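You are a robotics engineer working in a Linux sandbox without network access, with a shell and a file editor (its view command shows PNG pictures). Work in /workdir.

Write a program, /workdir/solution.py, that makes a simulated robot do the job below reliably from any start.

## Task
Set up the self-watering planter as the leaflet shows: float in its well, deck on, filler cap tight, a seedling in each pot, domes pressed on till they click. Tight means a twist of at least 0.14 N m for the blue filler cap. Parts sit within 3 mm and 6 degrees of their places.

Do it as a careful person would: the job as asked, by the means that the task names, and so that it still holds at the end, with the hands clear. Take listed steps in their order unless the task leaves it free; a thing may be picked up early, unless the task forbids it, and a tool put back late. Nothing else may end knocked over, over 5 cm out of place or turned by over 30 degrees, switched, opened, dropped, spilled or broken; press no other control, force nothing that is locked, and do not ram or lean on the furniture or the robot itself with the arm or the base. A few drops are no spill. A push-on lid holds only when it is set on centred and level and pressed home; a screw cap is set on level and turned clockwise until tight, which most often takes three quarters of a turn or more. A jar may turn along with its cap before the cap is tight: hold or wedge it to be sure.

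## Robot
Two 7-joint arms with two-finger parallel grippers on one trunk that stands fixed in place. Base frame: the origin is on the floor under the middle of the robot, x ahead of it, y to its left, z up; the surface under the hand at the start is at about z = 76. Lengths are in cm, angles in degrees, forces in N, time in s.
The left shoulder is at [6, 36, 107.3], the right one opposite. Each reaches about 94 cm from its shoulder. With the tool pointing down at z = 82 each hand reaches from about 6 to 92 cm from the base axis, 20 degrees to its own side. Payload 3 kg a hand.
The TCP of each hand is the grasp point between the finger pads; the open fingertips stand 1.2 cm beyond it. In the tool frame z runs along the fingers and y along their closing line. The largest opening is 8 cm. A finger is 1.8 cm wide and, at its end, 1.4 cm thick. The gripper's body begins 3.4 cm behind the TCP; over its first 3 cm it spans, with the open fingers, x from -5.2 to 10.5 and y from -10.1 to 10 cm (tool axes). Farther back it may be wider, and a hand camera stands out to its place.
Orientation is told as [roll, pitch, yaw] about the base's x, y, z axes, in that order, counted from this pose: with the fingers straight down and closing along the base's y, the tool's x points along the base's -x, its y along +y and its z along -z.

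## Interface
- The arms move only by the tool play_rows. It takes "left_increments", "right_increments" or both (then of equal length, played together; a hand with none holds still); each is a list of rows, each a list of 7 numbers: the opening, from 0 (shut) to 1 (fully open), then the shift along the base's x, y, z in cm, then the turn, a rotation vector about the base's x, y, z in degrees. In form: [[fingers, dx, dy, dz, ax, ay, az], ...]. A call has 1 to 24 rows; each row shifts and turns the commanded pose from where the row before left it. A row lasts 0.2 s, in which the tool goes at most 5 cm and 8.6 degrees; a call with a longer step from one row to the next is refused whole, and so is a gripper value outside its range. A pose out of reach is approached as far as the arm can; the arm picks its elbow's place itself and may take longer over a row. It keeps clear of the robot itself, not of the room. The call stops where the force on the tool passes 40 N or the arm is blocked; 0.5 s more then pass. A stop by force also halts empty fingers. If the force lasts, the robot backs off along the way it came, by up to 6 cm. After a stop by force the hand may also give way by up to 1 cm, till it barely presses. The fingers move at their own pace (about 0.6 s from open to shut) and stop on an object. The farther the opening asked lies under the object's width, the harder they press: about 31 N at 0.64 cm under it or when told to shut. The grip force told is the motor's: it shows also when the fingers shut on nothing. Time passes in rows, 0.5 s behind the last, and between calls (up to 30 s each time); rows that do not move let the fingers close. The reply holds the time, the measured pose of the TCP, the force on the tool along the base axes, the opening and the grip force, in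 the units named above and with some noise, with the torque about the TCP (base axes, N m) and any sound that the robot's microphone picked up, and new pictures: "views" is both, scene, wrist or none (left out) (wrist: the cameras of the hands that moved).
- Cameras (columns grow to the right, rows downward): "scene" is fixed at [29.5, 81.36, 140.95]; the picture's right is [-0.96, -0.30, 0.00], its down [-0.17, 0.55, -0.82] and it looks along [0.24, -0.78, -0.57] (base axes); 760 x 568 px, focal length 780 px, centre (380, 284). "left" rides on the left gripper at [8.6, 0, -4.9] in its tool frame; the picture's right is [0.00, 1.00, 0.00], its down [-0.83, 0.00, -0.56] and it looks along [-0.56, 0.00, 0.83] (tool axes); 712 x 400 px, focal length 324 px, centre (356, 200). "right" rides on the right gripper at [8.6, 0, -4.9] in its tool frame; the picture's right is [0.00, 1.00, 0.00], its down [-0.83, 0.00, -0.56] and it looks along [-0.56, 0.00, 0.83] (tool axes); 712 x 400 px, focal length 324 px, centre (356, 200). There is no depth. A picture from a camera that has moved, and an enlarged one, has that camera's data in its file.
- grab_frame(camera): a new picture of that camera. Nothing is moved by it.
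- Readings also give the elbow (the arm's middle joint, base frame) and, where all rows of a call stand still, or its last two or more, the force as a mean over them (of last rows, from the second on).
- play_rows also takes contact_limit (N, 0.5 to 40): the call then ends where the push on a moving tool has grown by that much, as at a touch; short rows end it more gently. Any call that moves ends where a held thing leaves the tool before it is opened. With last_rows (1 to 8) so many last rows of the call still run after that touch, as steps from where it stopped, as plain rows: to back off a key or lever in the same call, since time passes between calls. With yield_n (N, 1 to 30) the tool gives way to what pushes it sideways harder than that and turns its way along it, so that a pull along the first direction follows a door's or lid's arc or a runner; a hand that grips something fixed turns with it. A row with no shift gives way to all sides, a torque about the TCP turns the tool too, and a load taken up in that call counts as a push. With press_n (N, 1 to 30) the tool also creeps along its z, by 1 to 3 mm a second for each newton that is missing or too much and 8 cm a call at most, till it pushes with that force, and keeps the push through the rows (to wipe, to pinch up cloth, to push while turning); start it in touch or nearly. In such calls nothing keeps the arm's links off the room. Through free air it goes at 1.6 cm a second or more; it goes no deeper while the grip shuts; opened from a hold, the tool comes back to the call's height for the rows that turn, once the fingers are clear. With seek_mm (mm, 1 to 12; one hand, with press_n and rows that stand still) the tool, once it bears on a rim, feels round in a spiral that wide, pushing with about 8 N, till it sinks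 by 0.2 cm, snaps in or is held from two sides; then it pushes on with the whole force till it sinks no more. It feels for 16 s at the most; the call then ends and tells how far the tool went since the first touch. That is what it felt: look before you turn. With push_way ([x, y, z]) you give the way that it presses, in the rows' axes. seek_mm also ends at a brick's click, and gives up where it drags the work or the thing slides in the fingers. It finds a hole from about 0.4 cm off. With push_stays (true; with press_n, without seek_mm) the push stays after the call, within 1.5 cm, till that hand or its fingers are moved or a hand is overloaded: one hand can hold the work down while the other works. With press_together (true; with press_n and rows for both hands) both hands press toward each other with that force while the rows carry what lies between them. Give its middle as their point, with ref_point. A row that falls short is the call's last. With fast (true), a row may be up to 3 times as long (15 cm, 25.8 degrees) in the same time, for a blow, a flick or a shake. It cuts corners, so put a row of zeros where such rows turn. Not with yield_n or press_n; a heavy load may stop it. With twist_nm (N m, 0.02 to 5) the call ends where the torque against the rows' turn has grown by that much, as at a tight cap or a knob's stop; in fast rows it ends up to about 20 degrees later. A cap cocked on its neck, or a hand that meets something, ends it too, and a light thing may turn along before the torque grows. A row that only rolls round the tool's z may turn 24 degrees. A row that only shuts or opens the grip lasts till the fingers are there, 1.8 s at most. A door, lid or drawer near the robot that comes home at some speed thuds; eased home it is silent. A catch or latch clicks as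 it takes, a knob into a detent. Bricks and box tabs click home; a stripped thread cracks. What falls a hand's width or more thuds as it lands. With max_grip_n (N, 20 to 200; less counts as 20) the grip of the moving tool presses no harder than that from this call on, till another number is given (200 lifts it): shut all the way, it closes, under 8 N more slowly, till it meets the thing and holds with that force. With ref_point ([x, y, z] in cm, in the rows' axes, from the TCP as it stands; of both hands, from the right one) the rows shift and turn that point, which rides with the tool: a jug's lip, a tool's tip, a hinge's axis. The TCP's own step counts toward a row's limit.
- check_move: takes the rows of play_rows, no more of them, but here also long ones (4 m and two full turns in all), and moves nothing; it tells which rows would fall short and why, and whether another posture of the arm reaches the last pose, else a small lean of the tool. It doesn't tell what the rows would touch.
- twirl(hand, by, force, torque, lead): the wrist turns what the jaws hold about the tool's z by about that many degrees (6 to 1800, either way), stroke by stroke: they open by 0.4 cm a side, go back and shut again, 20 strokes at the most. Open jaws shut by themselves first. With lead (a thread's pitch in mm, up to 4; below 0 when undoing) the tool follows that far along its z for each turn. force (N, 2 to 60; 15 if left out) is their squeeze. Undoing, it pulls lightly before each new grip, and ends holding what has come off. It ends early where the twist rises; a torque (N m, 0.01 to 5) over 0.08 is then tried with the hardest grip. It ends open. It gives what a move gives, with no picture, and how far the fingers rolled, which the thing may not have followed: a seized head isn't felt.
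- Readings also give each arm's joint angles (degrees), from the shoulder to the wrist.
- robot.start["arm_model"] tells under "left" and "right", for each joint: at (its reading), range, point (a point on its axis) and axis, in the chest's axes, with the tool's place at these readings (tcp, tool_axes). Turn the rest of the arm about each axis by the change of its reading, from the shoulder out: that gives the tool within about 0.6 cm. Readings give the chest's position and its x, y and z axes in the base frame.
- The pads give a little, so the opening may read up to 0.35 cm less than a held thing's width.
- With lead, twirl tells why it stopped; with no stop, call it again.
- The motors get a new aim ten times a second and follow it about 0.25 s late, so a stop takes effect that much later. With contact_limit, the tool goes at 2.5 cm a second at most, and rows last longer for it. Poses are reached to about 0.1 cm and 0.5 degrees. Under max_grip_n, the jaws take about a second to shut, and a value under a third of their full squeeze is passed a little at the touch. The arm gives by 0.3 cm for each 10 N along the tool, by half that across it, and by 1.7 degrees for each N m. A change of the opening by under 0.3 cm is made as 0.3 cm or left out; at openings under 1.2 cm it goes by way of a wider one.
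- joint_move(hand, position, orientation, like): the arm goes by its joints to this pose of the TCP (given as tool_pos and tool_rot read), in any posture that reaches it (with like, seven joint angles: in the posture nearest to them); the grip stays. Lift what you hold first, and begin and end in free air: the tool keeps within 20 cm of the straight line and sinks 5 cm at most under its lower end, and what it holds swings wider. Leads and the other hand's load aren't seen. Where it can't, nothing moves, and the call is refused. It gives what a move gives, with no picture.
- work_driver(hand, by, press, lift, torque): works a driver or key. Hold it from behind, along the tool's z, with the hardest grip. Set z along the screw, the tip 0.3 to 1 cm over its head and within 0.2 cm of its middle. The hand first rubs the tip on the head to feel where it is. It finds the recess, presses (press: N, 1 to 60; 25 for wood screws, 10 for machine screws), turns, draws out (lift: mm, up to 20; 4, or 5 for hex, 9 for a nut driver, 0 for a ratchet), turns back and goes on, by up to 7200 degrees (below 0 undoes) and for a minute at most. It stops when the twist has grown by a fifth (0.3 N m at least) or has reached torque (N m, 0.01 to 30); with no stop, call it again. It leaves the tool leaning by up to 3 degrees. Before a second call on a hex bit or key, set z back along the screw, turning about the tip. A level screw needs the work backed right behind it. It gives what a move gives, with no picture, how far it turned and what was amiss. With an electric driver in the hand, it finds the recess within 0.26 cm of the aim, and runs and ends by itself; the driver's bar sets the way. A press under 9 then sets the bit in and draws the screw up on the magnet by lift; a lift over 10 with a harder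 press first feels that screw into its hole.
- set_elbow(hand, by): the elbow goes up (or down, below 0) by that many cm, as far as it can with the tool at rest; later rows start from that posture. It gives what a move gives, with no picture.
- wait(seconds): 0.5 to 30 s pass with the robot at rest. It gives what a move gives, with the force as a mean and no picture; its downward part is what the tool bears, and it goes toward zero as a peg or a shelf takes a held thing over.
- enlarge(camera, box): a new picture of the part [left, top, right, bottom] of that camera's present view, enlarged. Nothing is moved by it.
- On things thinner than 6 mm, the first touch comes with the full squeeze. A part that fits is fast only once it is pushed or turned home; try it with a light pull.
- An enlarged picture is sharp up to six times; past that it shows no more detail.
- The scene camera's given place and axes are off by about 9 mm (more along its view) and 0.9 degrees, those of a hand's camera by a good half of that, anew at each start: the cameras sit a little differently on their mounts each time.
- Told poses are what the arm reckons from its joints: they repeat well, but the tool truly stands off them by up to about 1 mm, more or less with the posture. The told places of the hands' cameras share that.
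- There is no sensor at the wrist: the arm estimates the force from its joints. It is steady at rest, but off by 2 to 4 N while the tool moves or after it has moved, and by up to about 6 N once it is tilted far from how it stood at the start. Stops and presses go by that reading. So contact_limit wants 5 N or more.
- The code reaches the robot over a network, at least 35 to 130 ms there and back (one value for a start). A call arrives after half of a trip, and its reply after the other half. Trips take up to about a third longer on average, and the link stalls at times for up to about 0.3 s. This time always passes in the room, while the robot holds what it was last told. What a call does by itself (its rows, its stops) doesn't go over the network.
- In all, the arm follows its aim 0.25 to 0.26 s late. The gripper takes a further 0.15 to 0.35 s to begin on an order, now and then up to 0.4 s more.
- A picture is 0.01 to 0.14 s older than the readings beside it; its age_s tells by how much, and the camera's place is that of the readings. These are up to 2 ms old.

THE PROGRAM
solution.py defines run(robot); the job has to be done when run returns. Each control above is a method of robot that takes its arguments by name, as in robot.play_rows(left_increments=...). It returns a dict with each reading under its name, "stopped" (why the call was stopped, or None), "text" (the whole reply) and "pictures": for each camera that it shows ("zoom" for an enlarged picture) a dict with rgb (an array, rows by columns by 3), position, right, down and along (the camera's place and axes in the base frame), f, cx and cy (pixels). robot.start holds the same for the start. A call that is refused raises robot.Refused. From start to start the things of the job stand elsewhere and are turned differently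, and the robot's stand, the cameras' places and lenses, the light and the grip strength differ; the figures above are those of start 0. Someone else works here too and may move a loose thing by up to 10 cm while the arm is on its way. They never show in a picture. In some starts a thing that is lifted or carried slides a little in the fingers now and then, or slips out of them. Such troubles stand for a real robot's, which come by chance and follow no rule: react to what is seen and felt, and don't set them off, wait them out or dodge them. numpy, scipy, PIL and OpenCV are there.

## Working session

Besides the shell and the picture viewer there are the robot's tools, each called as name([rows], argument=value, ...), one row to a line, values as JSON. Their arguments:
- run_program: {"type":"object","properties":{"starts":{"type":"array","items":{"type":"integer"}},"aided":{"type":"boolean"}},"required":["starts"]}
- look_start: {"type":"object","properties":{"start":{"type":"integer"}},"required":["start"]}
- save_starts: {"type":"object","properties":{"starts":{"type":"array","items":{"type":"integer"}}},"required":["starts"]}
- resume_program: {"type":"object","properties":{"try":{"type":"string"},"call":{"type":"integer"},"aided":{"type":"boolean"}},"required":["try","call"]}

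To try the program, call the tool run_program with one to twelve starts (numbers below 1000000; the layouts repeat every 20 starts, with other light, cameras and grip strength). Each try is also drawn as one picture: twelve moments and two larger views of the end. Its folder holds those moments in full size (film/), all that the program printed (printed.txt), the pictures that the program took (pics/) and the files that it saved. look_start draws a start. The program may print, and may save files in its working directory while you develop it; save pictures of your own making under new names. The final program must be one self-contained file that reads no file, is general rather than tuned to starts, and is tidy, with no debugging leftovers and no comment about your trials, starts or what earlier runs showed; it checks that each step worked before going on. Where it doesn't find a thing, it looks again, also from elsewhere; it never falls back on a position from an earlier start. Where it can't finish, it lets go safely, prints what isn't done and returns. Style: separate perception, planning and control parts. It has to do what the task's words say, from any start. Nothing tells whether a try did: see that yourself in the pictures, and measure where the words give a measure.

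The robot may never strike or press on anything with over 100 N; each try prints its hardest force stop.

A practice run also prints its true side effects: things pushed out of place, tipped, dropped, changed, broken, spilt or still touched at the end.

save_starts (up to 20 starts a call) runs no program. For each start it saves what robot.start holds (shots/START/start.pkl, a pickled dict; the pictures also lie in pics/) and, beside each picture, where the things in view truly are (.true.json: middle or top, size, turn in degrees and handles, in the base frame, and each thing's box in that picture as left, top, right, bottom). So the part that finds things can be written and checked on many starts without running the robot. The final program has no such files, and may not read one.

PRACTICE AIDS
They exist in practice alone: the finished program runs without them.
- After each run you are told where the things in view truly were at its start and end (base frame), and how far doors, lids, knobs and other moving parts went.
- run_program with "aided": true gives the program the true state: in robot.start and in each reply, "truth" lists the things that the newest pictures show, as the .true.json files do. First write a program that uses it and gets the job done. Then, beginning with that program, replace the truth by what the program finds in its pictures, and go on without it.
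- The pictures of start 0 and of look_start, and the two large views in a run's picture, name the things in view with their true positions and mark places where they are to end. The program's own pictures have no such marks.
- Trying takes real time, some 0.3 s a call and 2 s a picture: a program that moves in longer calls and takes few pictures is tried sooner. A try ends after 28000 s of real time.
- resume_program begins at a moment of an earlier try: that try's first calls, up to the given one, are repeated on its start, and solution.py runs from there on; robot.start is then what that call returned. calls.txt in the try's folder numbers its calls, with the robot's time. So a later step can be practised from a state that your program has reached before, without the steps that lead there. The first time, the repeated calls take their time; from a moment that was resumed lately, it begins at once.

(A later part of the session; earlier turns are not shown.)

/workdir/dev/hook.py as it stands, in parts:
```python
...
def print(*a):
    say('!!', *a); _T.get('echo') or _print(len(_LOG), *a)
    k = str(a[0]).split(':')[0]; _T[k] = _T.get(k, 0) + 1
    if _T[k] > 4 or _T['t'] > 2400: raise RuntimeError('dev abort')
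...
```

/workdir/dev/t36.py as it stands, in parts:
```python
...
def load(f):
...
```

```bash
cd /workdir && cat dev/replay.py; cat dev/pic.py; cat src/20_views.py
```

```text
"replay.py RUN [own] [calls...] : runs the program against a logged try; draws the last fit made after each given call"
import sys,glob,os,pickle
os.environ['OMP_NUM_THREADS']='1';os.environ['OPENBLAS_NUM_THREADS']='1'
RUN=sorted(glob.glob(f'/workdir/runs/{sys.argv[1]}*'))[0];ARG=sys.argv[2:]
if 'own' in ARG: ARG.remove('own');exec(compile(open(RUN+'/solution.py').read(),'sol','exec'))
else:
    for _f in sorted(glob.glob('/workdir/src/[0-9]*.py'))+['/workdir/dev/hook.py']: exec(compile(open(_f).read(),_f,'exec'))
_s=open('/workdir/dev/lib.py').read();exec(_s[_s.index('def draw'):])
WANT=[int(a) for a in ARG if a.isdigit()];FITS={};STATE={}
class End(BaseException): pass
class Replay:
    class Refused(Exception): pass
    def __init__(s): s.start,s.log=pickle.load(open(RUN+'/log.pkl','rb'));s.i=0
    def __getattr__(s,name):
        def call(**k):
            if s.i>=len(s.log) or (WANT and s.i>=max(WANT)): raise End
            while s.log[s.i][0]!=name or (name=='play_rows' and set(k)!=set(s.log[s.i][1])):
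                if name=='check_move': return dict(text='every row is in reach')
                if name=='play_rows' and s.log[s.i][0]!='check_move' and not (s.log[s.i][0]=='play_rows' and len(s.log[s.i][1])==1): _LOG.append(None) if 0 else 0;return s.last
                s.i+=1;_LOG.append(('skip',))
                if s.i>=len(s.log): raise End
            r=s.log[s.i][2];s.i+=1
            if isinstance(r,str): raise s.Refused(r)
            if 'left_tool_pos' in r: s.last=r
            return {**r,'pictures':{c:{**p,'rgb':cv2.imdecode(p['rgb'],-1)} for c,p in r['pictures'].items()}}
        return call
def keep(r,s,*b):
    if len(_LOG) in WANT: FITS.setdefault((len(_LOG),s.shape.name,id(s.views[-1]),len(s.views)),[]).append((r,s.views,[Thing(o.shape,o.pose) for o in s.others]))
after(Search,'fitted',keep)
after(Job,'__init__',lambda r,s,*a:STATE.update(job=s))
_T['echo']=True
if 'quiet' in ARG: _print=lambda *a:None
try: _run(Spy(Replay()))
except (End,RuntimeError): pass
import builtins;print=builtins.print
def overlays():
    ims=[]
    for k,c in FITS.items():
        t,vs,oth=max(c,key=lambda c:c[0].score)
        if len(vs)==1 or 'all' in ARG:
            for v in vs[-2:]:
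                im=draw(v,[t],oth);cv2.putText(im,f'{k[0]} {k[1]} s{t.score:.2f} m{t.match:.2f} t{t.pose.tilt:.0f}',(4,16),0,.55,(255,255,0),2);ims.append(im)
    return ims
if WANT and sys.argv[0].endswith('replay.py'): save(overlays(),2,1 if len(FITS)<7 else .8)
"pic.py RUN calls... : shows the logged pictures"
import sys,pickle,cv2,numpy as np
s,log=pickle.load(open(f'/workdir/runs/{sys.argv[1]}/log.pkl','rb'))
ims=[]
for n in map(int,sys.argv[2:]):
    while not (isinstance(log[n-1][2],dict) and log[n-1][2]['pictures']): n+=1
    p=next(iter(log[n-1][2]['pictures'].values()));im=cv2.imdecode(p['rgb'],-1)[...,:3].copy();im=cv2.resize(im,(712,400));cv2.putText(im,str(n),(4,18),0,.6,(255,255,0),2);ims.append(im);print(n,{k:v for k,v in p.items() if k!='rgb'})
ims+=[0*ims[0]]*(len(ims)%2 if len(ims)>1 else 0)
cv2.imwrite('/workdir/v/a.png',np.vstack([np.hstack(ims[i:i+2]) for i in range(0,len(ims),2)])[...,::-1])
# ======================================================================================================
# Perception: pictures
# ======================================================================================================

FINGER = Shape("finger", (-1.3, -0.1, -0.9), (1.3, 1.9, 1.5))
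FINGER_ROOT = Shape("finger", (-1.5, 0.0, -4.0), (1.5, 3.2, -0.5))

# Ranges of the measures in View.hues, which are logarithms: ratios of the channels, and the brightness.
COLOURS = {
    "pale": dict(warm=(-0.4, 0.4), purple=(-0.2, 0.2), light=(4.6, 9)),
    "grey blue": dict(warm=(-0.3, -0.03), purple=(-0.17, 0.1), light=(4.2, 9)),
    "white": dict(warm=(-0.02, 0.35), purple=(-0.17, 0.15), light=(4.5, 9)),
    "wood": dict(warm=(0.45, 1.7), purple=(-0.45, -0.06), light=(4.1, 9)),
    "blue": dict(red=(-9, -0.14), blue=(0.14, 9)),
    "green": dict(red=(-9, -0.12), blue=(-0.55, -0.04), purple=(-9, -0.22)),
    "leaf": dict(red=(-9, -0.12), blue=(-9, -0.5)),
    "red": dict(red=(0.36, 9), crimson=(0.3, 9)),
    "clay": dict(red=(0.38, 1.0), purple=(0.0, 0.6), light=(3.2, 9)),
    "soil": dict(red=(0.0, 0.52), blue=(-0.55, 0.05), light=(0, 4.05)),
}
BOARD_COLOUR = np.array([5.06, 5.18, 5.22], np.float32)


def ramp(x, low, high):
    return np.clip((x - low) / (high - low), 0, 1)


class Camera:
    """What is learned about one hand's camera: how it truly sits on its mount, and its colour cast."""

    def __init__(self):
        self.mount = Pose()
        self.cast = np.zeros(3, np.float32)

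    def balance(self, view):
        """Takes the cast from the work board, which is the bluest of the pale surfaces."""
        pale = view.colour("pale", 1) > 0.9
        if pale.sum() > 500:
            logs = np.log(view.smooth(1)[pale] + 6)
            warm = logs[:, 0] - logs[:, 2]
            self.cast = np.median(logs[warm <= np.percentile(warm, 25)], axis=0) - BOARD_COLOUR
        view.maps.clear()


class View:
    """One picture of a hand's camera, and the measurements that are made in it."""

    DIRECTIONS = 8

    def __init__(self, camera, picture, tool, opening):
        axes = np.c_[picture["right"], picture["down"], picture["along"]]
        self.camera, self.tool = camera, tool
        self.told = Pose(picture["position"], Rotation.from_matrix(axes).as_matrix())
        self.f, self.centre = picture["f"], np.array([picture["cx"], picture["cy"]]) - 0.5
        self.rgb = np.asarray(picture["rgb"], np.uint8)[..., :3]
        self.size = np.array(self.rgb.shape[1::-1])
        self.fingers = [Thing(shape, tool @ Pose(side * opening / 2 * EY, np.diag([side, side, 1])))
                        for side in (1, -1) for shape in (FINGER, FINGER_ROOT)]
        self.maps = {}

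    @property
    def eye(self):
        return self.remembered(self.camera.mount, lambda: self.told @ self.camera.mount)

    def pixels(self, seen):
        """Pixels of points that are given in the camera's frame."""
        return self.f * seen[..., :2] / np.maximum(seen[..., 2:], 0.1) + self.centre

    def project(self, points):
        return self.pixels(self.eye.to_local(points))

    def scale(self, point):
        """Pixels to the centimetre at that point."""
        return self.f / max(self.eye.to_local(point)[2], 1.0)

    def shows(self, points, others=()):
        """Which points lie in the picture and are not covered by the fingers or by other things."""
        pixels, eye = self.project(points), self.eye.p
        shown = np.all((pixels > 3) & (pixels < self.size - 4), axis=-1)
        column, row = pixels[shown].astype(int).T
        by_fingers = not self.clear_of(self.fingers, 0)[row, column].all()
        for other in (*(self.fingers if by_fingers else ()), *others):
            if shown.any():
                shown[shown] = ~other.hides(points[shown], eye)
        return shown

    def outline(self, thing, others=()):
        """The thing's edge points that show, with their pixels and the edges' normals in the picture."""
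        points, tangents = thing.outline(self.eye.p)
        shown = self.shows(points, [other for other in others if other is not thing])
        if thing.shape.round:
            column, row = (self.project(points[shown]) / 4).astype(int).T
            shown[shown] = self.colour("leaf", 2)[row, column] < 0.15
        points, pixels = points[shown], self.project(points[shown])
        along = unit(self.project(points + 0.01 * tangents[shown]) - pixels)
        return points, pixels, np.c_[-along[:, 1], along[:, 0]]

    def remembered(self, key, make):
        if key not in self.maps:
            self.maps[key] = make()
        return self.maps[key]

    def smooth(self, level):
        """The picture, halved that many times."""
        if level == 0:
            return self.remembered(0, lambda: cv2.GaussianBlur(self.rgb.astype(np.float32), (0, 0), 0.7))
        return self.remembered(level, lambda: cv2.pyrDown(self.smooth(level - 1)))

    def edges_near(self, pixels, normals, reach):
        """How far along each normal the likeliest edge lies, within reach pixels, and whether there is one."""
        level = int(np.clip(np.log2(reach / 3), 0, 3))
        reach = reach / 2 ** level
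        steps = span(reach + 1, 0.5)
        along = np.c_[normals[:, 1], -normals[:, 0]]
        taps = []
        for aside in (-1.5, 0, 1.5):
            at = np.float32(pixels[:, None] / 2 ** level + steps[:, None] * normals[:, None] + aside * along[:, None])
            taps.append(cv2.remap(self.smooth(level), at, None, cv2.INTER_LINEAR, borderMode=cv2.BORDER_REPLICATE))
        colours = sum(taps) / 3
        slope = norm(colours[:, 2:] - colours[:, :-2])
        before, here, after = slope[:, :-2], slope[:, 1:-1], slope[:, 2:]
        contrast = here / (norm(colours[:, 2:-2]) + 20)
        straight = here > 0.6 * norm(taps[2] - taps[0])[:, 2:-2]
        grain = np.clip(np.percentile(slope, 35), 1.2, 2.5)
        peak = (here >= after) & (here > before) & (contrast > 0.02) & (here > grain) & straight
        merit = peak * np.sqrt(contrast.clip(max=0.3)) * np.exp(-(steps[2:-2] / reach) ** 2)
        best = np.arange(len(pixels)), merit.argmax(axis=1)
        between = 0.25 * (before - after)[best] / np.minimum((before - 2 * here + after)[best], -1e-6)
        return (steps[2:-2][best[1]] + between) * 2 ** level, merit[best] > 0

    def edge_map(self, level):
        """For each pixel and direction, how near a clear edge of that direction lies (0 to 255)."""
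        def make():
            picture = self.smooth(level)
            brightness = norm(picture)[..., None] + 25
            dx, dy = (cv2.Sobel(picture, -1, *order) / brightness / 8 for order in ((1, 0), (0, 1)))
            strongest = np.argmax(dx ** 2 + dy ** 2, axis=2)[..., None]
            dx, dy = (np.take_along_axis(d, strongest, 2)[..., 0] for d in (dx, dy))
            ridge = cv2.Canny(np.int16(dx * 1e4), np.int16(dy * 1e4), 100, 150, L2gradient=True) > 0
            power = dx ** 2 + dy ** 2
            clear, angle = ridge * power / (power + 0.025 ** 2), np.arctan2(dy, dx)
            layers = []
            for k in range(self.DIRECTIONS):
                layer = np.uint8(255 * clear * (4 * np.cos(2 * (angle - k * np.pi / self.DIRECTIONS)) - 2.5).clip(0, 1))
                wider = [np.uint8(share * cv2.dilate(layer, cv2.getStructuringElement(cv2.MORPH_ELLIPSE, (n, n))))
                         for n, share in ((3, 0.85), (5, 0.45))]
                layers.append(np.maximum.reduce([layer, *wider]))
            return np.stack(layers, axis=-1)
        return self.remembered(("edges", level), make)

    def cells(self, points, shifts, level):
        """Rows and columns, at that level, of the points under each of the shifts, and which lie in the picture."""
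        eye = self.eye
        x, y, z = np.float32(eye.to_local(points)).T[:, None] + np.float32(shifts @ eye.R).T[..., None]
        near = np.float32(self.f / 2 ** level) / np.maximum(z, 1)
        row, column = ((c * near + np.float32(o / 2 ** level + 0.5)).astype(np.int32)
                       for c, o in zip((y, x), self.centre[::-1]))
        rows, columns = self.smooth(level).shape[:2]
        inside = (row >= 0) & (row < rows) & (column >= 0) & (column < columns)
        return row * inside, column * inside, inside

    def level_for(self, point, tolerance):
        return int(np.clip(np.rint(np.log2(tolerance * self.scale(point) / 1.5)), 0, 4))

    def edge_scores(self, thing, shifts, tolerance, others=(), most=90):
        """How well the thing's edges meet the picture's under each shift, and the number of points tried."""
        points, _, normals = self.outline(thing, others)
        every = len(points) // most + 1
        level = self.level_for(thing.middle, tolerance)
        direction = np.rint(np.arctan2(normals[::every, 1], normals[::every, 0]) / np.pi * self.DIRECTIONS).astype(int)
        row, column, inside = self.cells(points[::every], shifts, level)
        met = self.edge_map(level)[row, column, direction % self.DIRECTIONS] * inside
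        return met.sum(axis=1) * (every / 255), len(points)

    def hues(self):
        unclipped = ramp(self.smooth(0).min(axis=2, keepdims=True), 240, 215)
        r, g, b = np.moveaxis(np.log(self.smooth(0) + 6) - self.camera.cast * unclipped, 2, 0)
        return dict(red=r - g, blue=b - g, warm=r - b, purple=r + b - 2 * g, crimson=r + 1.5 * b - 2.5 * g,
                    light=g, whiteness=np.minimum(r, b))

    def colour(self, name, level, scale=8.0):
        """How much each pixel looks like that colour, from 0 to 1; a line is judged at scale pixels to the cm."""
        if name.startswith("not "):
            return 1 - self.colour(name[4:], level, scale)
        width = 2 * int(0.6 * 1.3 ** np.rint(np.log(scale) / np.log(1.3))) + 1 if name == "white line" else 0

        def pyramid():
            hues = self.hues()
            if width:
                ridge = cv2.morphologyEx(hues["whiteness"], cv2.MORPH_TOPHAT, np.ones((width, width), np.uint8))
                likeness = cv2.dilate(ramp(ridge, 0.08, 0.22) * ramp(abs(hues["warm"]), 0.6, 0.4), np.ones((3, 3)))
            else:
                margins = [np.minimum(hues[hue] - low, high - hues[hue]) / (0.15 if hue == "light" else 0.04)
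                           for hue, (low, high) in COLOURS[name].items()]
                likeness = np.prod(ramp(np.array(margins), -1, 1), axis=0)
            levels = itertools.accumulate(range(3), lambda picture, _: cv2.pyrDown(picture), initial=likeness)
            return [np.uint8(255 * picture + 0.5) for picture in levels]
        return self.remembered((name, width), pyramid)[level] * np.float32(1 / 255)

    def colour_scores(self, thing, shifts, tolerance):
        """For each of the thing's colour patches and each shift: the summed likeness, and the share in view."""
        level = max(self.level_for(thing.middle, tolerance) - 1, 0)
        scores = []
        for name, points in thing.shape.patches:
            row, column, inside = self.cells(thing.pose.to_world(points), shifts, level)
            inside &= self.clear_of(self.fingers, level)[row, column]
            likeness = self.colour(name, level, self.scale(thing.middle))[row, column]
            scores.append([(likeness * inside).mean(axis=1), inside.mean(axis=1)])
        return np.array(scores)

    def clear_of(self, things, level):
        """The pixels on which none of those things shows."""
        def make():
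            mask = np.ones(self.smooth(level).shape[:2], np.uint8)
            for thing in things:
                seen = self.eye.to_local(thing.skin)
                corners = self.pixels(seen[seen[:, 2] > 1]) / 2 ** level
                if len(corners):
                    cv2.fillConvexPoly(mask, cv2.convexHull(np.int32(np.rint(corners))), 0)
            return mask > 0
        return self.remembered((level, *(thing.pose for thing in things)), make)
```

```bash
cd /workdir && time python dev/replay.py 035_start84 quiet 223 233 237 241; python - <<'E'
import pickle,numpy as np
s,log=pickle.load(open('/workdir/runs/035_start84/log.pkl','rb'))
for i in range(220,252):
    r=log[i][2]
    if isinstance(r,dict):
        t=[q for q in r.get('truth') or [] if 'deck' in q['name']]
        print(i+1,log[i][0],r.get('left_tool_pos'),r.get('left_tool_rot'),r.get('left_opening'),[(q['centre'],q['tilt'],q['yaw']) for q in t])
E
```

```text
221 play_rows [68.15, -1.46, 89.26] [13.9, -6.2, 42.4] 3.8 [([68.1, 0.3, 80.8], 19, 134.0)]
222 play_rows [67.74, -0.18, 84.06] [14.2, -6.1, 42.7] 3.8 [([68.1, 0.3, 80.8], 19, 134.0)]
223 enlarge None None None [([68.1, 0.3, 80.8], 19, 134.0)]
224 play_rows [67.69, -0.05, 83.98] [14.1, -6.1, 42.7] 3.8 [([68.1, 0.3, 80.8], 19, 134.0)]
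225 play_rows [67.29, 0.79, 80.66] [14.2, -6.1, 42.2] 3.8 [([68.1, 0.3, 80.8], 19, 134.0)]
226 play_rows [67.37, 0.74, 80.65] [13.8, -6.3, 42.7] 3.8 [([68.1, 0.3, 80.8], 19, 134.0)]
227 play_rows [67.36, 0.75, 80.61] [13.8, -6.3, 42.6] 3.8 [([68.1, 0.3, 80.8], 19, 134.0)]
228 play_rows [67.28, 0.79, 80.63] [14.3, -6.1, 42.1] 3.8 [([68.1, 0.3, 80.8], 19, 134.0)]
229 play_rows [67.33, 0.75, 80.64] [14.2, -6.1, 42.4] 2.31 [([68.1, 0.3, 80.8], 19, 134.0)]
230 play_rows [67.29, 0.8, 84.12] [14.2, -6.1, 42.4] 2.31 [([68.1, 0.4, 84.3], 19, 134.0)]
231 check_move None None None [([68.1, 0.4, 84.3], 19, 134.0)]
232 play_rows [55.35, 1.58, 89.08] [0.6, -19.9, -0.6] 2.24 [([55.3, 0.8, 89.5], 5, 90.0)]
233 enlarge None None None [([55.3, 0.8, 89.5], 5, 90.0)]
234 grab_frame None None None [([55.3, 0.8, 89.5], 5, 90.0)]
235 check_move None None None [([55.3, 0.8, 89.5], 5, 90.0)]
236 play_rows [54.77, 1.72, 90.39] [0.0, -27.6, -0.3] 2.24 [([54.7, 1.0, 90.8], 13, 90.0)]
237 enlarge None None None [([54.7, 1.0, 90.8], 13, 90.0)]
238 grab_frame None None None [([54.7, 1.0, 90.8], 13, 90.0)]
239 check_move None None None [([54.7, 1.0, 90.8], 13, 90.0)]
240 play_rows [53.54, 1.64, 89.94] [-0.2, -32.6, 0.3] 2.23 [([53.5, 0.9, 90.4], 18, 90.0)]
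241 enlarge None None None [([53.5, 0.9, 90.4], 18, 90.0)]
242 grab_frame None None None [([53.5, 0.9, 90.4], 18, 90.0)]
243 play_rows [53.54, 1.72, 85.5] [-0.2, -32.6, 0.3] 2.23 [([53.4, 1.0, 85.9], 18, 90.0)]
244 play_rows [53.54, 1.63, 85.44] [0.5, -32.5, 0.3] 2.23 [([53.4, 0.9, 85.9], 18, 91.0)]
245 play_rows [53.55, 1.73, 85.55] [0.0, -32.3, 0.1] 2.23 [([53.5, 1.0, 86.0], 18, 90.0)]
246 play_rows [53.48, 1.74, 84.06] [0.0, -32.3, 0.1] 2.24 [([53.4, 1.0, 84.5], 18, 90.0)]
247 wait [53.5, 1.75, 84.06] [0.0, -32.3, 0.1] 2.24 [([53.4, 1.0, 84.5], 18, 90.0)]
248 play_rows [53.5, 1.75, 84.06] [0.0, -32.3, 0.1] 3.14 [([53.4, 1.0, 84.3], 10, 90.0)]
249 play_rows [49.76, 1.77, 90.03] [0.0, -32.3, 0.1] 3.14 [([53.4, 1.0, 84.3], 10, 90.0)]
250 grab_frame None None None [([53.4, 1.0, 84.3], 10, 90.0)]
251 check_move None None None [([53.4, 1.0, 84.3], 10, 90.0)]
252 play_rows [44.78, 9.76, 109.66] [-0.1, -2.2, -39.6] 3.14 [([53.4, 1.0, 84.3], 10, 90.0)]
real	1m0.722s
user	0m59.681s
sys	0m1.151s
```

View /workdir/v/a.png

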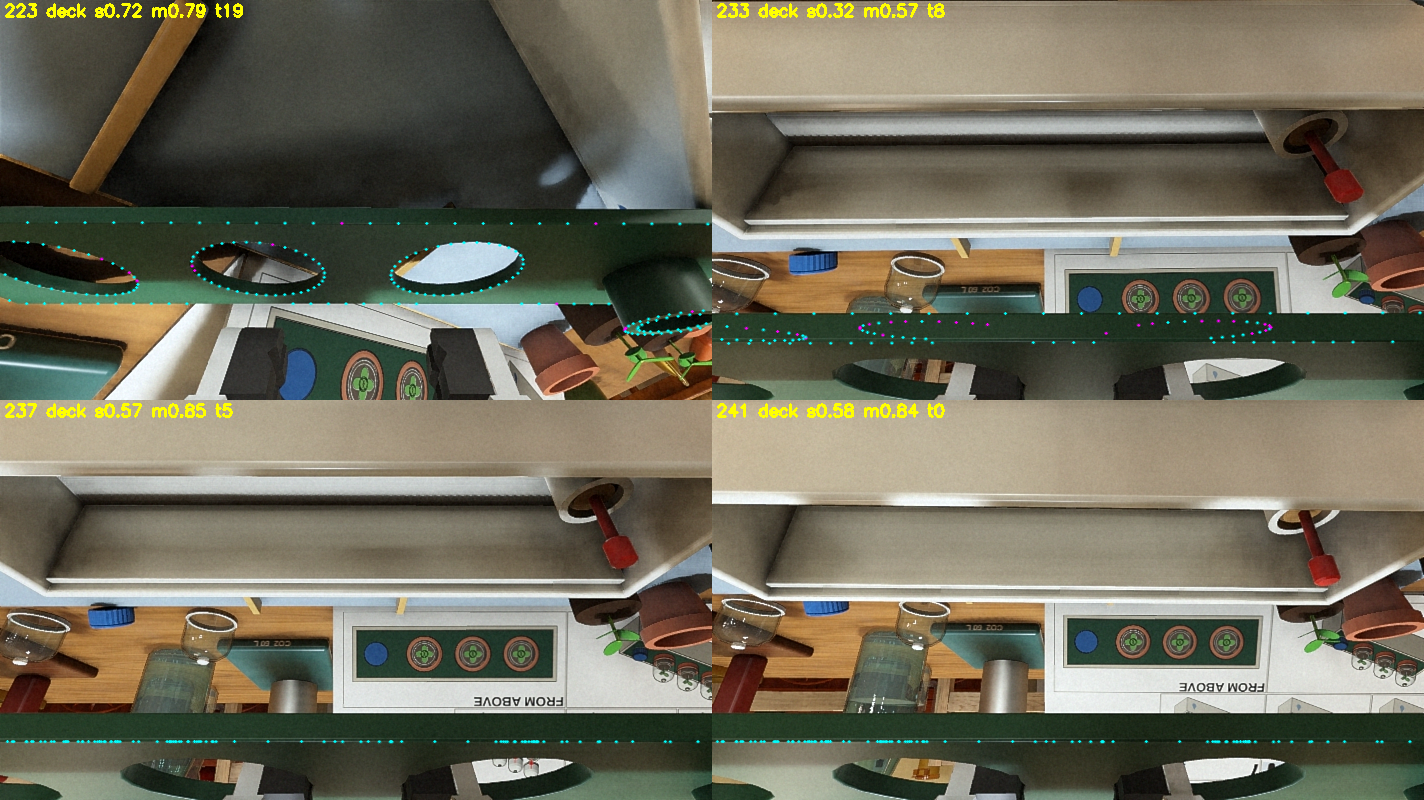

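```bash
cd /workdir && cat src/42_hand.py src/44_planner.py
```

```text
# ======================================================================================================
# Planning: the hand, and the ways to hold each part
# ======================================================================================================

TIP = box_skin((-0.9, 0, -0.6), (0.9, 1.45, 1.2), 0.5)
ROOT = box_skin((-1.05, 0, -3.4), (1.05, 1.45, -0.6), 0.75)
ROOT[:, 1] += np.interp(ROOT[:, 2], (-2.4, -0.6), (1.15, 0))
BODY = np.vstack([box_skin((-2.1, -10.2, -10), (2.1, 10.2, -3.4), 1.4),
                  box_skin((-5.2, -1.9, -8.2), (-2.8, 1.9, -4.5), 1.3),
                  box_skin((7, -1.6, -8.8), (11, 1.6, -4.3), 1.3),
                  line((2.5, 0, -8.5), (8, 0, -5), 1.0)[0],
                  box_skin((-3.2, -9, -15), (3.2, 9, -10.5), 2.3)])


def hand_points(opening):
    """Groups of points over the hand, in the tool frame, each with the gap that it should keep."""
    def both(finger):
        return np.vstack([(finger + opening / 2 * EY) * [1, side, 1] for side in (1, -1)])
    return [(both(TIP), 0.3), (both(ROOT), 0.5), (BODY, 1.2)]


class Grips:
    """The tool poses, in a part's own frame, in which it can be held, and how much each is to be avoided."""

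    def __init__(self, width, pads, yaws=(0,), leans=range(-170, 181, 10), spare=1.6, back=0.0, frame=Pose()):
        self.width, self.opening, self.release = width, width + spare, width + 0.6 * spare
        self.poses, self.costs = [], []
        for (*pad, cost), yaw, lean in itertools.product(pads, yaws, leans):
            self.poses.append(frame @ Pose(pad, tool_rotation(yaw, lean)).along(-PAD - back))
            self.costs.append(cost)


def by_fingertips(width, *heights):
    return Grips(width, [(0, 0, z, 0) for z in heights], (0, 7.5), spare=1.0, back=0.5)


def end_to_end(shape, out):
    """Grips on a lying part's two ends, that far above its axis."""
    lying = Pose(R=turn(-90 * EY))
    return Grips(shape.height, [(shape.height / 2, 0, out, 0)], (90, -90), span(20, 10), 1.2, frame=lying)


GRIPS = {
    FLOAT: Grips(0.8, [(0, 0, 5.2, 0), (0.6, 0, 5.2, 2), (-0.6, 0, 5.2, 2)], spare=2.2),
    CAP: Grips(3.3, [(0, 0, 1.08, 0), (0, 0, 1.42, 1.5), (0, 0, 0.75, 0), (0, 0, 0.42, 0), (0, 0, 0.08, 1.5)]),
    POT: Grips(4.7, [(0, 0, 3.5, 0), (0, 0, 4.2, 0.5), (0, 0, 4.5, 4)]),
    PLUG: Grips(3.3, [(0, 0, 4.0, 0), (0, 0, 4.75, 0.5), (0, 0, 5.0, 4)]),
    DOME: Grips(4.75, [(0, 0, 1.9, 0), (0, 0, 2.4, 0.5), (0, 0, 1.3, 0.5)]),
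    DECK: Grips(2.2, [(0.8, 0, 0.25, 0), (0.8, 0, 1.03, 5)], yaws=(90, -90), leans=(0,), spare=2.2),
    TROUGH: Grips(0.95, [(0, 3.25, 5.0, 0), (0, -3.25, 5.0, 0)], yaws=(0, 180), leans=(0,), spare=1.8),
}
# Poorer grips, which will do to move a part out of a tight place.
SPARE_GRIPS = {
    FLOAT: [by_fingertips(1.7, 0.6, 1.6), end_to_end(FLOAT, 0.3)],
    CAP: [by_fingertips(3.3, 0.4, 1.1), end_to_end(CAP, 1.0)],
    POT: [by_fingertips(4.7, 3.5), by_fingertips(3.8, 1.0), end_to_end(POT, 1.55)],
    PLUG: [by_fingertips(3.3, 4.0, 3.0), by_fingertips(3.0, 1.2)],
    DOME: [by_fingertips(4.75, 1.0, 2.2), end_to_end(DOME, 0.3)],
    DECK: [Grips(2.2, [(x, 0, z, abs(x) + 6 * z) for x in (0.8, -5.6) for z in (0.25, 0.65, 1.03)],
                 (90, -90), span(40, 10), 1.6)],
}

# The tilt at which each part lies on its side; one from which it falls onto its foot, and one onto its side.
LYING = {FLOAT: 90, CAP: 90, POT: 79, PLUG: 84, DOME: 89}
RIGHTING = {FLOAT: 12, CAP: 28, POT: 16, PLUG: 12, DOME: 24}
TOPPLING = {FLOAT: 90, CAP: 102, POT: 115, PLUG: 84, DOME: 110}


def spins(pose, shape, step=15):
    """The poses that are all the same for that shape; the first has its y level."""
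    if not shape.round:
        return [pose]
    first = Pose(pose.p, tilted(pose.tilt, bearing(pose.axis) if pose.tilt > 3 else 0.0)).aligned(pose.axis)
    return [first @ Pose(R=R) for R in yawed(np.arange(0, 360, step))]


# ======================================================================================================
# Planning: grasps and places
# ======================================================================================================

APPROACH = 9.0  # the straight way in to a grasp
BY_FEEL = 0.2  # the last of the way down, which need not be clear


class Transfer:
    """A plan: that arm takes that thing with the tool at grip (one of grips, in the thing's frame) to goal."""

    def __init__(self, cost, arm, thing, grips, grip, goal):
        self.cost, self.arm, self.thing, self.grips, self.grip, self.goal = cost, arm, thing, grips, grip, goal


class Shove:
    """A plan: that arm's shut fingers go from the pose tool by that shift, and push the thing ahead of them."""

    def __init__(self, cost, arm, thing, tool, shift):
        self.cost, self.arm, self.thing, self.tool, self.shift = cost, arm, thing, tool, shift


def cheapest(plans):
    return min((plan for plan in plans if np.isfinite(plan.cost)), key=lambda plan: plan.cost, default=None)


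class Planner:
    """Judges tool poses against what is known of the table. Costs are infinite for what can't be done."""

    DETOUR = 3.0  # the cost of standing a part up first
    RISKY = 40.0  # plans that cost more are a last resort

    def __init__(self, world, arms):
        self.world, self.arms = world, arms
        self.shunned = []

    def other(self, arm):
        return self.arms[arm is self.arms[0]]

    @contextmanager
    def shunning(self, arm, pose):
        """If trouble comes up meanwhile, later plans keep that arm away from that tool pose."""
        try:
            yield
        except Trouble:
            self.shunned.append((arm, pose))
            raise

    def crowding(self, points, wanted, things):
        """The cost of sets of points (n, m, 3) coming nearer than wanted to the table or to those things."""
        def cost(gap):
            return np.where(gap < 0.3 * wanted, 1e3, (2 - gap / wanted).clip(0) ** 2)

        total = cost(points[..., 2].min(axis=1) - TABLE_Z)
        low, high = points.min(axis=1) - 2 * wanted, points.max(axis=1) + 2 * wanted
        for thing in things:
            skin = thing.skin
            near = np.all((low < skin.max(axis=0)) & (high > skin.min(axis=0)), axis=1)
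            if near.any():
                total[near] += cost(thing.distance(points[near]).min(axis=1))
        return total

    def judge(self, arm, poses, opening, ignore=(), under_way=False, caution=1.0):
        """The cost of the arm's being at each of the poses. Under way its load counts too; caution widens the gaps."""
        p, R = np.array([pose.p for pose in poses]), np.array([pose.R for pose in poses])
        costs = np.full(len(poses), np.inf)
        index = np.flatnonzero((R[:, 2, 2] < -0.4) & (abs(R[:, 2, 1]) < (0.9 if under_way else 0.6)))
        if not len(index):
            return costs
        q, room = arm.kinematics.solve(p[index], R[index])
        index, q, room = index[room > 3], q[room > 3], room[room > 3]
        if not len(index):
            return costs
        p, R = p[index], R[index]
        things = [thing for thing in self.world.things if thing not in ignore and thing is not arm.load]
        groups = [(points, min(wanted * caution, 1.5)) for points, wanted in hand_points(opening)]
        if under_way and arm.load:
            groups.append((arm.hold.to_world(arm.load.shape.skin), 1.0))
        cost = (20 - room).clip(0) / 8
        for points, wanted in groups:
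            points = np.float32(points @ R.transpose(0, 2, 1) + p[:, None])
            cost += self.crowding(points, wanted, things) + self.intrusion(self.world.clutter.distance(points))
        balls = arm.kinematics.balls(q)
        gaps = np.min([balls[..., 2] - TABLE_Z, *(thing.distance(balls) for thing in things)], axis=0) - BALL_RADII
        cost += np.where(gaps.min(axis=1) < 1.0, 1e3, 2 * (4 - gaps.min(axis=1)).clip(0))
        cost += self.intrusion(self.world.clutter.distance(balls) - BALL_RADII - 1)
        apart = norm(arm.kinematics.bulk(q)[:, :, None] - self.other(arm).bulk_at_home)
        cost += np.interp((apart - BULK_RADII - BULK_RADII[:, None]).min(axis=(1, 2)), (1, 1.5, 8), (1e3, 12, 0))
        costs[index] = np.where(cost < 1e3, cost, np.inf)
        return costs

    @staticmethod
    def intrusion(gaps):
        """The cost of coming near the clutter. It stays finite, as the clutter's outline is only a bound."""
        nearest = np.interp(gaps.min(axis=1), (-6, -1.5, 0, 1.5, 3, 4.5), (30, 14, 8, 3, 0.7, 0))
        return nearest + 4 * (1.5 - gaps).clip(0, 4).mean(axis=1)

    @staticmethod
    def awkwardness(arm, poses):
        """A slight cost for leaning the tool, turning it far, and reaching across to the other side."""
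        c = arm.kinematics.coordinates(np.array([pose.p for pose in poses]), np.array([pose.R for pose in poses]))
        return (norm(c[:, 3:6]) / 22) ** 2 + (c[:, 6] / 110) ** 2 + 0.06 * (8 - SIDE[arm.hand] * c[:, 1]).clip(0)

    def stances(self, arm, poses, opening, ignore=()):
        costs = self.judge(arm, poses, opening, ignore) + self.awkwardness(arm, poses)
        for i, (who, bad) in itertools.product(np.flatnonzero(np.isfinite(costs)), self.shunned):
            if who is arm and norm(poses[i].p - bad.p) < 2:
                costs[i] += max(40 - poses[i].off(bad)[1], 0) / 2
        return costs

    def approaches(self, arm, poses, opening):
        """The cost of the worst pose on the straight way in to each of the poses."""
        backs = np.linspace(0, APPROACH, 4)[1:]
        costs = self.judge(arm, [pose.along(-back) for back in backs for pose in poses], opening)
        return costs.reshape(len(backs), -1).max(axis=0)

    def transfers(self, arm, thing, goals, grips):
        """The best ways for that arm to bring the thing to one of the goals."""
        starts = spins(thing.pose, thing.shape)
        tools = [start @ grip for grip in grips.poses for start in starts]
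        picks = self.stances(arm, tools, grips.opening)
        close = np.flatnonzero(np.isfinite(picks))
        if len(close):
            picks[close] = (picks[close] + self.approaches(arm, [tools[i] for i in close], grips.opening)) * 0.6
        picks = picks.reshape(len(grips.poses), -1) + np.array(grips.costs)[:, None]
        usable = np.flatnonzero(np.isfinite(picks.min(axis=1)))
        if not len(usable) or not goals:
            return []
        step = 15 if len(goals) == 1 else 30
        ends = [end for goal in goals for end in spins(goal, thing.shape, 180 if goal.tilt > 8 else step)]
        puts = self.stances(arm, [end @ grips.poses[i] for i in usable for end in ends], grips.release, [thing])
        plans = []
        for i, put in zip(usable, puts.reshape(len(usable), -1) + [3 * (end.tilt > 8) for end in ends]):
            for j in np.argsort(picks[i])[:3]:
                grip = thing.pose.inverse() @ starts[j] @ grips.poses[i]
                plans.append(Transfer(picks[i, j] + put.min(), arm, thing, grips, grip, ends[put.argmin()]))
        return plans

    def best_transfer(self, things, goals_of, spare=False):
        return cheapest(plan for thing in things for goals in [goals_of(thing)] for arm in self.arms
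                        for grips in (SPARE_GRIPS[thing.shape] if spare else [GRIPS[thing.shape]])
                        for plan in self.transfers(arm, thing, goals, grips))

    def detour(self, things, direct):
        """A plan that leaves one of the round things better placed, if the direct plan is poor or there is none."""
        if direct:
            plan = direct.thing.pose.tilt > 45 and self.best_transfer(things, self.standing_rests)
            return plan if plan and plan.cost + self.DETOUR < direct.cost else None
        risky = []
        for plan in filter(None, self.ways_out(things)):
            if plan.cost < self.RISKY:
                return plan
            risky.append(plan)
        return cheapest(risky)

    def ways_out(self, things):
        """The best plan of each kind, or None, for things that lie badly; the most helpful kinds come first."""
        upturned = [thing for thing in things if thing.pose.tilt > 120]
        neighbours = [other for other in self.world.loose(*COUNTS)
                      if other not in things and min(other.distance(thing.middle) for thing in things) < 6]
        for some, goals_of in ((things, self.standing_rests),
                               (things, self.lying_rests),
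                               (upturned, lambda thing: self.rests(thing, TOPPLING[thing.shape])),
                               (upturned, lambda thing: self.rests(thing, round(thing.pose.tilt))),
                               (neighbours, self.standing_rests),
                               (neighbours, self.lying_rests)):
            yield self.best_transfer(some, goals_of)
            yield self.best_transfer(some, goals_of, spare=True)
        yield cheapest(plan for thing in things for arm in self.arms for plan in self.shoves(arm, thing))

    def shoves(self, arm, thing):
        """Ways for that arm to push the thing, about lengthwise or sideways, to where it has more room."""
        plans, skin, steps, ground = [], thing.skin, np.arange(23.0), self.world.ground(thing)
        for way in bearing(thing.pose.axis) + grid(range(0, 360, 90), span(20, 10)).sum(axis=1):
            ahead = turn(way * EZ)[:, 0]
            swept = skin + 0.3 * EZ + steps[:, None, None] * ahead
            gaps = np.minimum(self.room(swept, thing), self.world.one(BOARD).distance(swept) + 0.3).min(axis=1)
            merit = self.room(thing.middle + 2 * EZ + steps[:, None] * ahead, thing).clip(max=11) - 0.05 * steps
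            far = np.argmax(np.where(np.logical_and.accumulate(gaps > min(gaps[0], 0.1) - 0.1), merit, -np.inf))
            tip = thing.middle + (((skin - thing.middle) @ ahead).min() - 2.4) * ahead
            tip[2] = max(ground.under(tip + circle(1.2, 0)[0]).max() + 0.3, thing.middle[2] - 0.3)
            if merit[far] > merit[0] + 1 and tip[2] < thing.middle[2] + 0.3:
                tools = [Pose(tip, tool_rotation(*angles)).along(-1.2)
                         for angles in grid(range(0, 360, 15), span(30, 15))]
                costs = self.stances(arm, tools, 0) + self.approaches(arm, tools, 0) - 3 * (merit[far] - merit[0])
                for i in np.argsort(costs)[:8]:
                    along = self.judge(arm, [tools[i].shifted(by * ahead) for by in range(far + 2)], 0, [thing])
                    plans.append(Shove(costs[i] + along.max(), arm, thing, tools[i], (far + 1) * ahead))
        return plans

    def room(self, points, thing):
        """How far the points are from all but that thing and the board."""
        return np.min([other.distance(points) for other in (self.world.clutter, *self.world.others(thing))], axis=0)

    def endings(self, arm, goals):
        """The poses, out of the goals, in which the arm can set down what it holds; the best come first."""
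        if not goals:
            return []
        ends = [end for goal in goals for end in spins(goal, arm.load.shape)]
        tools = [end @ arm.hold.inverse() for end in ends]
        costs = self.stances(arm, [tool.shifted(BY_FEEL * EZ) for tool in tools], arm.grips.release)
        costs += [tool.off(arm.pose)[1] / 300 + 3 * (end.tilt > 8) for tool, end in zip(tools, ends)]
        return [ends[i] for i in np.argsort(costs) if np.isfinite(costs[i])]

    def free_spots(self, thing, count):
        """Places on the bare table or board, with room around them, not far from the thing."""
        world, ground = self.world, self.world.ground()
        xy = grid(span(24, 2), span(36, 2)) + world.one(BOARD).middle[:2] - [12, 0]
        around = np.c_[xy, ground.under(xy)][:, None] + np.vstack([circle(r, 0, gap=2)[0] for r in (2, 4.5)])
        level = np.all(abs(ground.under(around) - around[..., 2]) < 0.2, axis=1)
        bare = np.all(world.clutter.is_open(around) | (world.one(BOARD).distance(around) < 0.2), axis=1)
        room, away = self.room(np.c_[xy, ground.under(xy) + 2.5], thing), norm(xy - thing.middle[:2])
        merit = room.clip(max=9) - 0.06 * away - 0.15 * abs(xy[:, 0] - 54)
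        merit[~(level & bare & (room > 4) & (away > 3))] = -np.inf
        spots = []
        while len(spots) < count and np.isfinite(merit.max()):
            spots.append(xy[merit.argmax()])
            merit[norm(xy - spots[-1]) < 9] = -np.inf
        return np.reshape(spots, (-1, 2))

    def rests(self, thing, tilt, ways=range(0, 360, 45)):
        """Poses in which to leave the thing on a free spot, with its top tilted by that much in one of those ways."""
        ground, spots = self.world.ground(), self.free_spots(thing, 3)
        rotations = [tilted(tilt, way) for way in (ways if tilt % 180 else (0,))]
        return [Pose(p, R) for R in rotations if len(spots) for p in ground.rest(thing.shape, R, spots)]

    def standing_rests(self, thing):
        return self.rests(thing, 0) + self.rests(thing, RIGHTING[thing.shape])

    def lying_rests(self, thing):
        return self.rests(thing, LYING[thing.shape], (130, 180, 230))

    def firm_places(self, trough):
        """Poses near the trough's own in which it stands level and wholly on the board; the nearest come first."""
        board, others, found = self.world.one(BOARD), self.world.others(trough), []
        base, outside = rectangle(13.0, 3.0, 0, 3.0)[0], rectangle(13.5, 3.7, 2.5, 1.0)[0]
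        places = grid(span(12, 1), span(12, 1), (0,)) + trough.pose.at_height(board.pose.p[2] + BOARD.THICKNESS).p
        for yaw in span(90, 5):
            R = turn((trough.pose.yaw + yaw) * EZ)
            fits = np.all(board.distance(places[:, None] + base @ R.T - 0.5 * EZ) < 0, axis=1)
            points = places[fits, None] + outside @ R.T
            room = np.min([other.distance(points).min(axis=1, initial=9) for other in others], axis=0)
            found += [(norm(p - trough.pose.p) + abs(yaw) / 8 + 3 * max(2.5 - gap, 0), Pose(p, R))
                      for p, gap in zip(places[fits], room) if gap > 0.8]
        return [pose for _, pose in sorted(found, key=lambda entry: entry[0])]

    def viewpoints(self, arm, point, distance, used=()):
        """Tool poses from which the hand's camera sees that point, unlike the used ones; the best come first."""
        poses = [arm.aimed(point, yaw, lean, distance) for yaw in span(120, 20) for lean in (-22, -10, 2, 14)]
        costs = self.judge(arm, poses, arm.opening, under_way=True, caution=5) + self.awkwardness(arm, poses)
        around, things = point + grid((-1.5, 1.5), (-1.5, 1.5), (1.0,)), self.world.others(arm.load)
        things = [thing for thing in things if thing.distance(point) > 1]
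        for i in np.flatnonzero(np.isfinite(costs)):
            eye = (poses[i] @ arm.eye).p
            costs[i] += 6 * np.any([np.zeros(4), *(thing.hides(around, eye) for thing in things)], axis=0).mean()
            costs[i] += sum(max(35 - angle_between(eye - point, view.eye.p - point), 0) / 5 for view in used)
        return [poses[i] for i in np.argsort(costs) if np.isfinite(costs[i])]
```

```bash
cd /workdir && sed -n '/^class Deck/,/^class /p' src/10_parts.py; sed -n '/^class Thing/,$p' src/10_parts.py src/00_geometry.py | head -70; ls dev/t*.py | tr '\n' ' '; grep -l "\.held(" dev/t*.py
```

```text
class Deck(Shape):
    HALF, THICKNESS = (12.9, 3.1), 0.5
    HOLES_X, HOLE = (-8.8, -2.4, 4.0), 2.1
    NECK_X, NECK_OUTER, NECK_INNER, NECK_TOP = 10.4, 1.28, 0.94, 2.12

    def __init__(self):
        (x, y), top = self.HALF, self.THICKNESS
        super().__init__("deck", (-x, -y, 0), (x, y, self.NECK_TOP))
        self.skin = np.vstack([box_skin((-x, -y, 0), (x, y, top), 1.3),
                               circle(self.NECK_OUTER, self.NECK_TOP, self.NECK_X)[0]])
        self.edges = joined([rectangle(x, y, top), *(circle(self.HOLE, top, hole) for hole in self.HOLES_X),
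                             circle(self.NECK_OUTER, self.NECK_TOP, self.NECK_X, 0.25),
                             circle(self.NECK_INNER, self.NECK_TOP, self.NECK_X, 0.25)])
        face = grid(span(12, 1.5), span(2.6, 1.3), (top,))
        self.patches = [("green", face[self.distance(face) < 0.05]),
                        ("not green", rectangle(x + 1.5, y + 1.5, top, 2.5)[0]),
                        ("not green", joined(circle(0.8, top, hole) for hole in self.HOLES_X)[0])]

    def distance(self, points):
        x, y = self.HALF
        plate = box_distance(points, (-x, -y, 0), (x, y, self.THICKNESS))
        holes = np.min([np.hypot(points[..., 0] - hole, points[..., 1]) for hole in self.HOLES_X], axis=0)
        out = np.hypot(points[..., 0] - self.NECK_X, points[..., 1])
        neck = np.maximum(out - self.NECK_OUTER, abs(points[..., 2] - self.NECK_TOP / 2) - self.NECK_TOP / 2)
        return np.maximum(np.minimum(plate, neck), np.maximum(self.HOLE - holes, self.NECK_INNER - out))


class Stand(Shape):
class Thing:
    """One thing on the table, where it was last seen, and how well its edges and all of it met the pictures."""

    def __init__(self, shape, pose):
        self.shape, self.pose = shape, pose
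        self.match = self.score = 0.0

    @property
    def name(self):
        return self.shape.name

    @property
    def certainty(self):
        """For a thing that was expected here: good edges will do, as shadow and glare upset colours."""
        return max(self.score, self.match - 0.08)

    @property
    def middle(self):
        return self.pose.to_world(self.shape.middle)

    @property
    def skin(self):
        return self.pose.to_world(self.shape.skin)

    def distance(self, points):
        return self.shape.distance(self.pose.to_local(points))

    def outline(self, eye):
        points, tangents = self.shape.outline(self.pose.to_local(eye))
        return self.pose.to_world(points), tangents @ self.pose.R.T

    def move_to(self, pose):
        """Takes a new pose; a round thing keeps its turn about its axis, which can't be seen."""
        self.pose = Pose(pose.p, self.pose.R).aligned(pose.axis) if self.shape.round else pose

    def hides(self, points, eye):
        return self.shape.hides(self.pose.to_local(points), self.pose.to_local(eye))


class Assembly(Shape):
    """The planter as far as it is built, in the frame of its trough. Only the plainest parts lend it their edges."""

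    def __init__(self, things):
        super().__init__("planter", TROUGH.low, TROUGH.high)
        self.parts = [Thing(thing.shape, things[0].pose.inverse() @ thing.pose) for thing in things]
        top = max(self.parts, key=lambda part: part.shape is DECK)
        self.patches = [(colour, top.pose.to_world(points)) for colour, points in top.shape.patches[:2]]

    def outline(self, eye):
        curves = []
        for part in self.parts:
            if part.shape in (TROUGH, DECK, POT):
                points, tangents = part.outline(eye)
                hidden = np.any([other.hides(points, eye) & (other is not part) for other in self.parts], axis=0)
                curves.append((points[~hidden], tangents[~hidden]))
        return joined(curves)


"""Set up the self-watering planter: float, deck, filler cap, pots, seedlings, domes.

Parts of this file, in order: geometry, part models, perception, planning, control, the job.
Lengths are in cm, angles in degrees, forces in N, all in the robot's base frame unless said otherwise.
"""
import itertools
import re
from contextlib import contextmanager
from functools import partial

import cv2
import numpy as np
dev/t1.py dev/t10.py dev/t11.py dev/t12.py dev/t13.py dev/t14.py dev/t15.py dev/t16.py dev/t17.py dev/t18.py dev/t19.py dev/t2.py dev/t20.py dev/t21.py dev/t22.py dev/t23.py dev/t24.py dev/t25.py dev/t26.py dev/t27.py dev/t28.py dev/t29.py dev/t3.py dev/t30.py dev/t31.py dev/t32.py dev/t33.py dev/t34.py dev/t35.py dev/t36.py dev/t37.py dev/t38.py dev/t39.py dev/t4.py dev/t40.py dev/t41.py dev/t42.py dev/t43.py dev/t44.py dev/t45.py dev/t46.py dev/t47.py dev/t48.py dev/t49.py dev/t5.py dev/t50.py dev/t51.py dev/t52.py dev/t53.py dev/t54.py dev/t55.py dev/t56.py dev/t57.py dev/t58.py dev/t59.py dev/t6.py dev/t60.py dev/t61.py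 dev/t62.py dev/t63.py dev/t64.py dev/t65.py dev/t7.py dev/t8.py dev/t9.py dev/tr.py dev/t29.py
```

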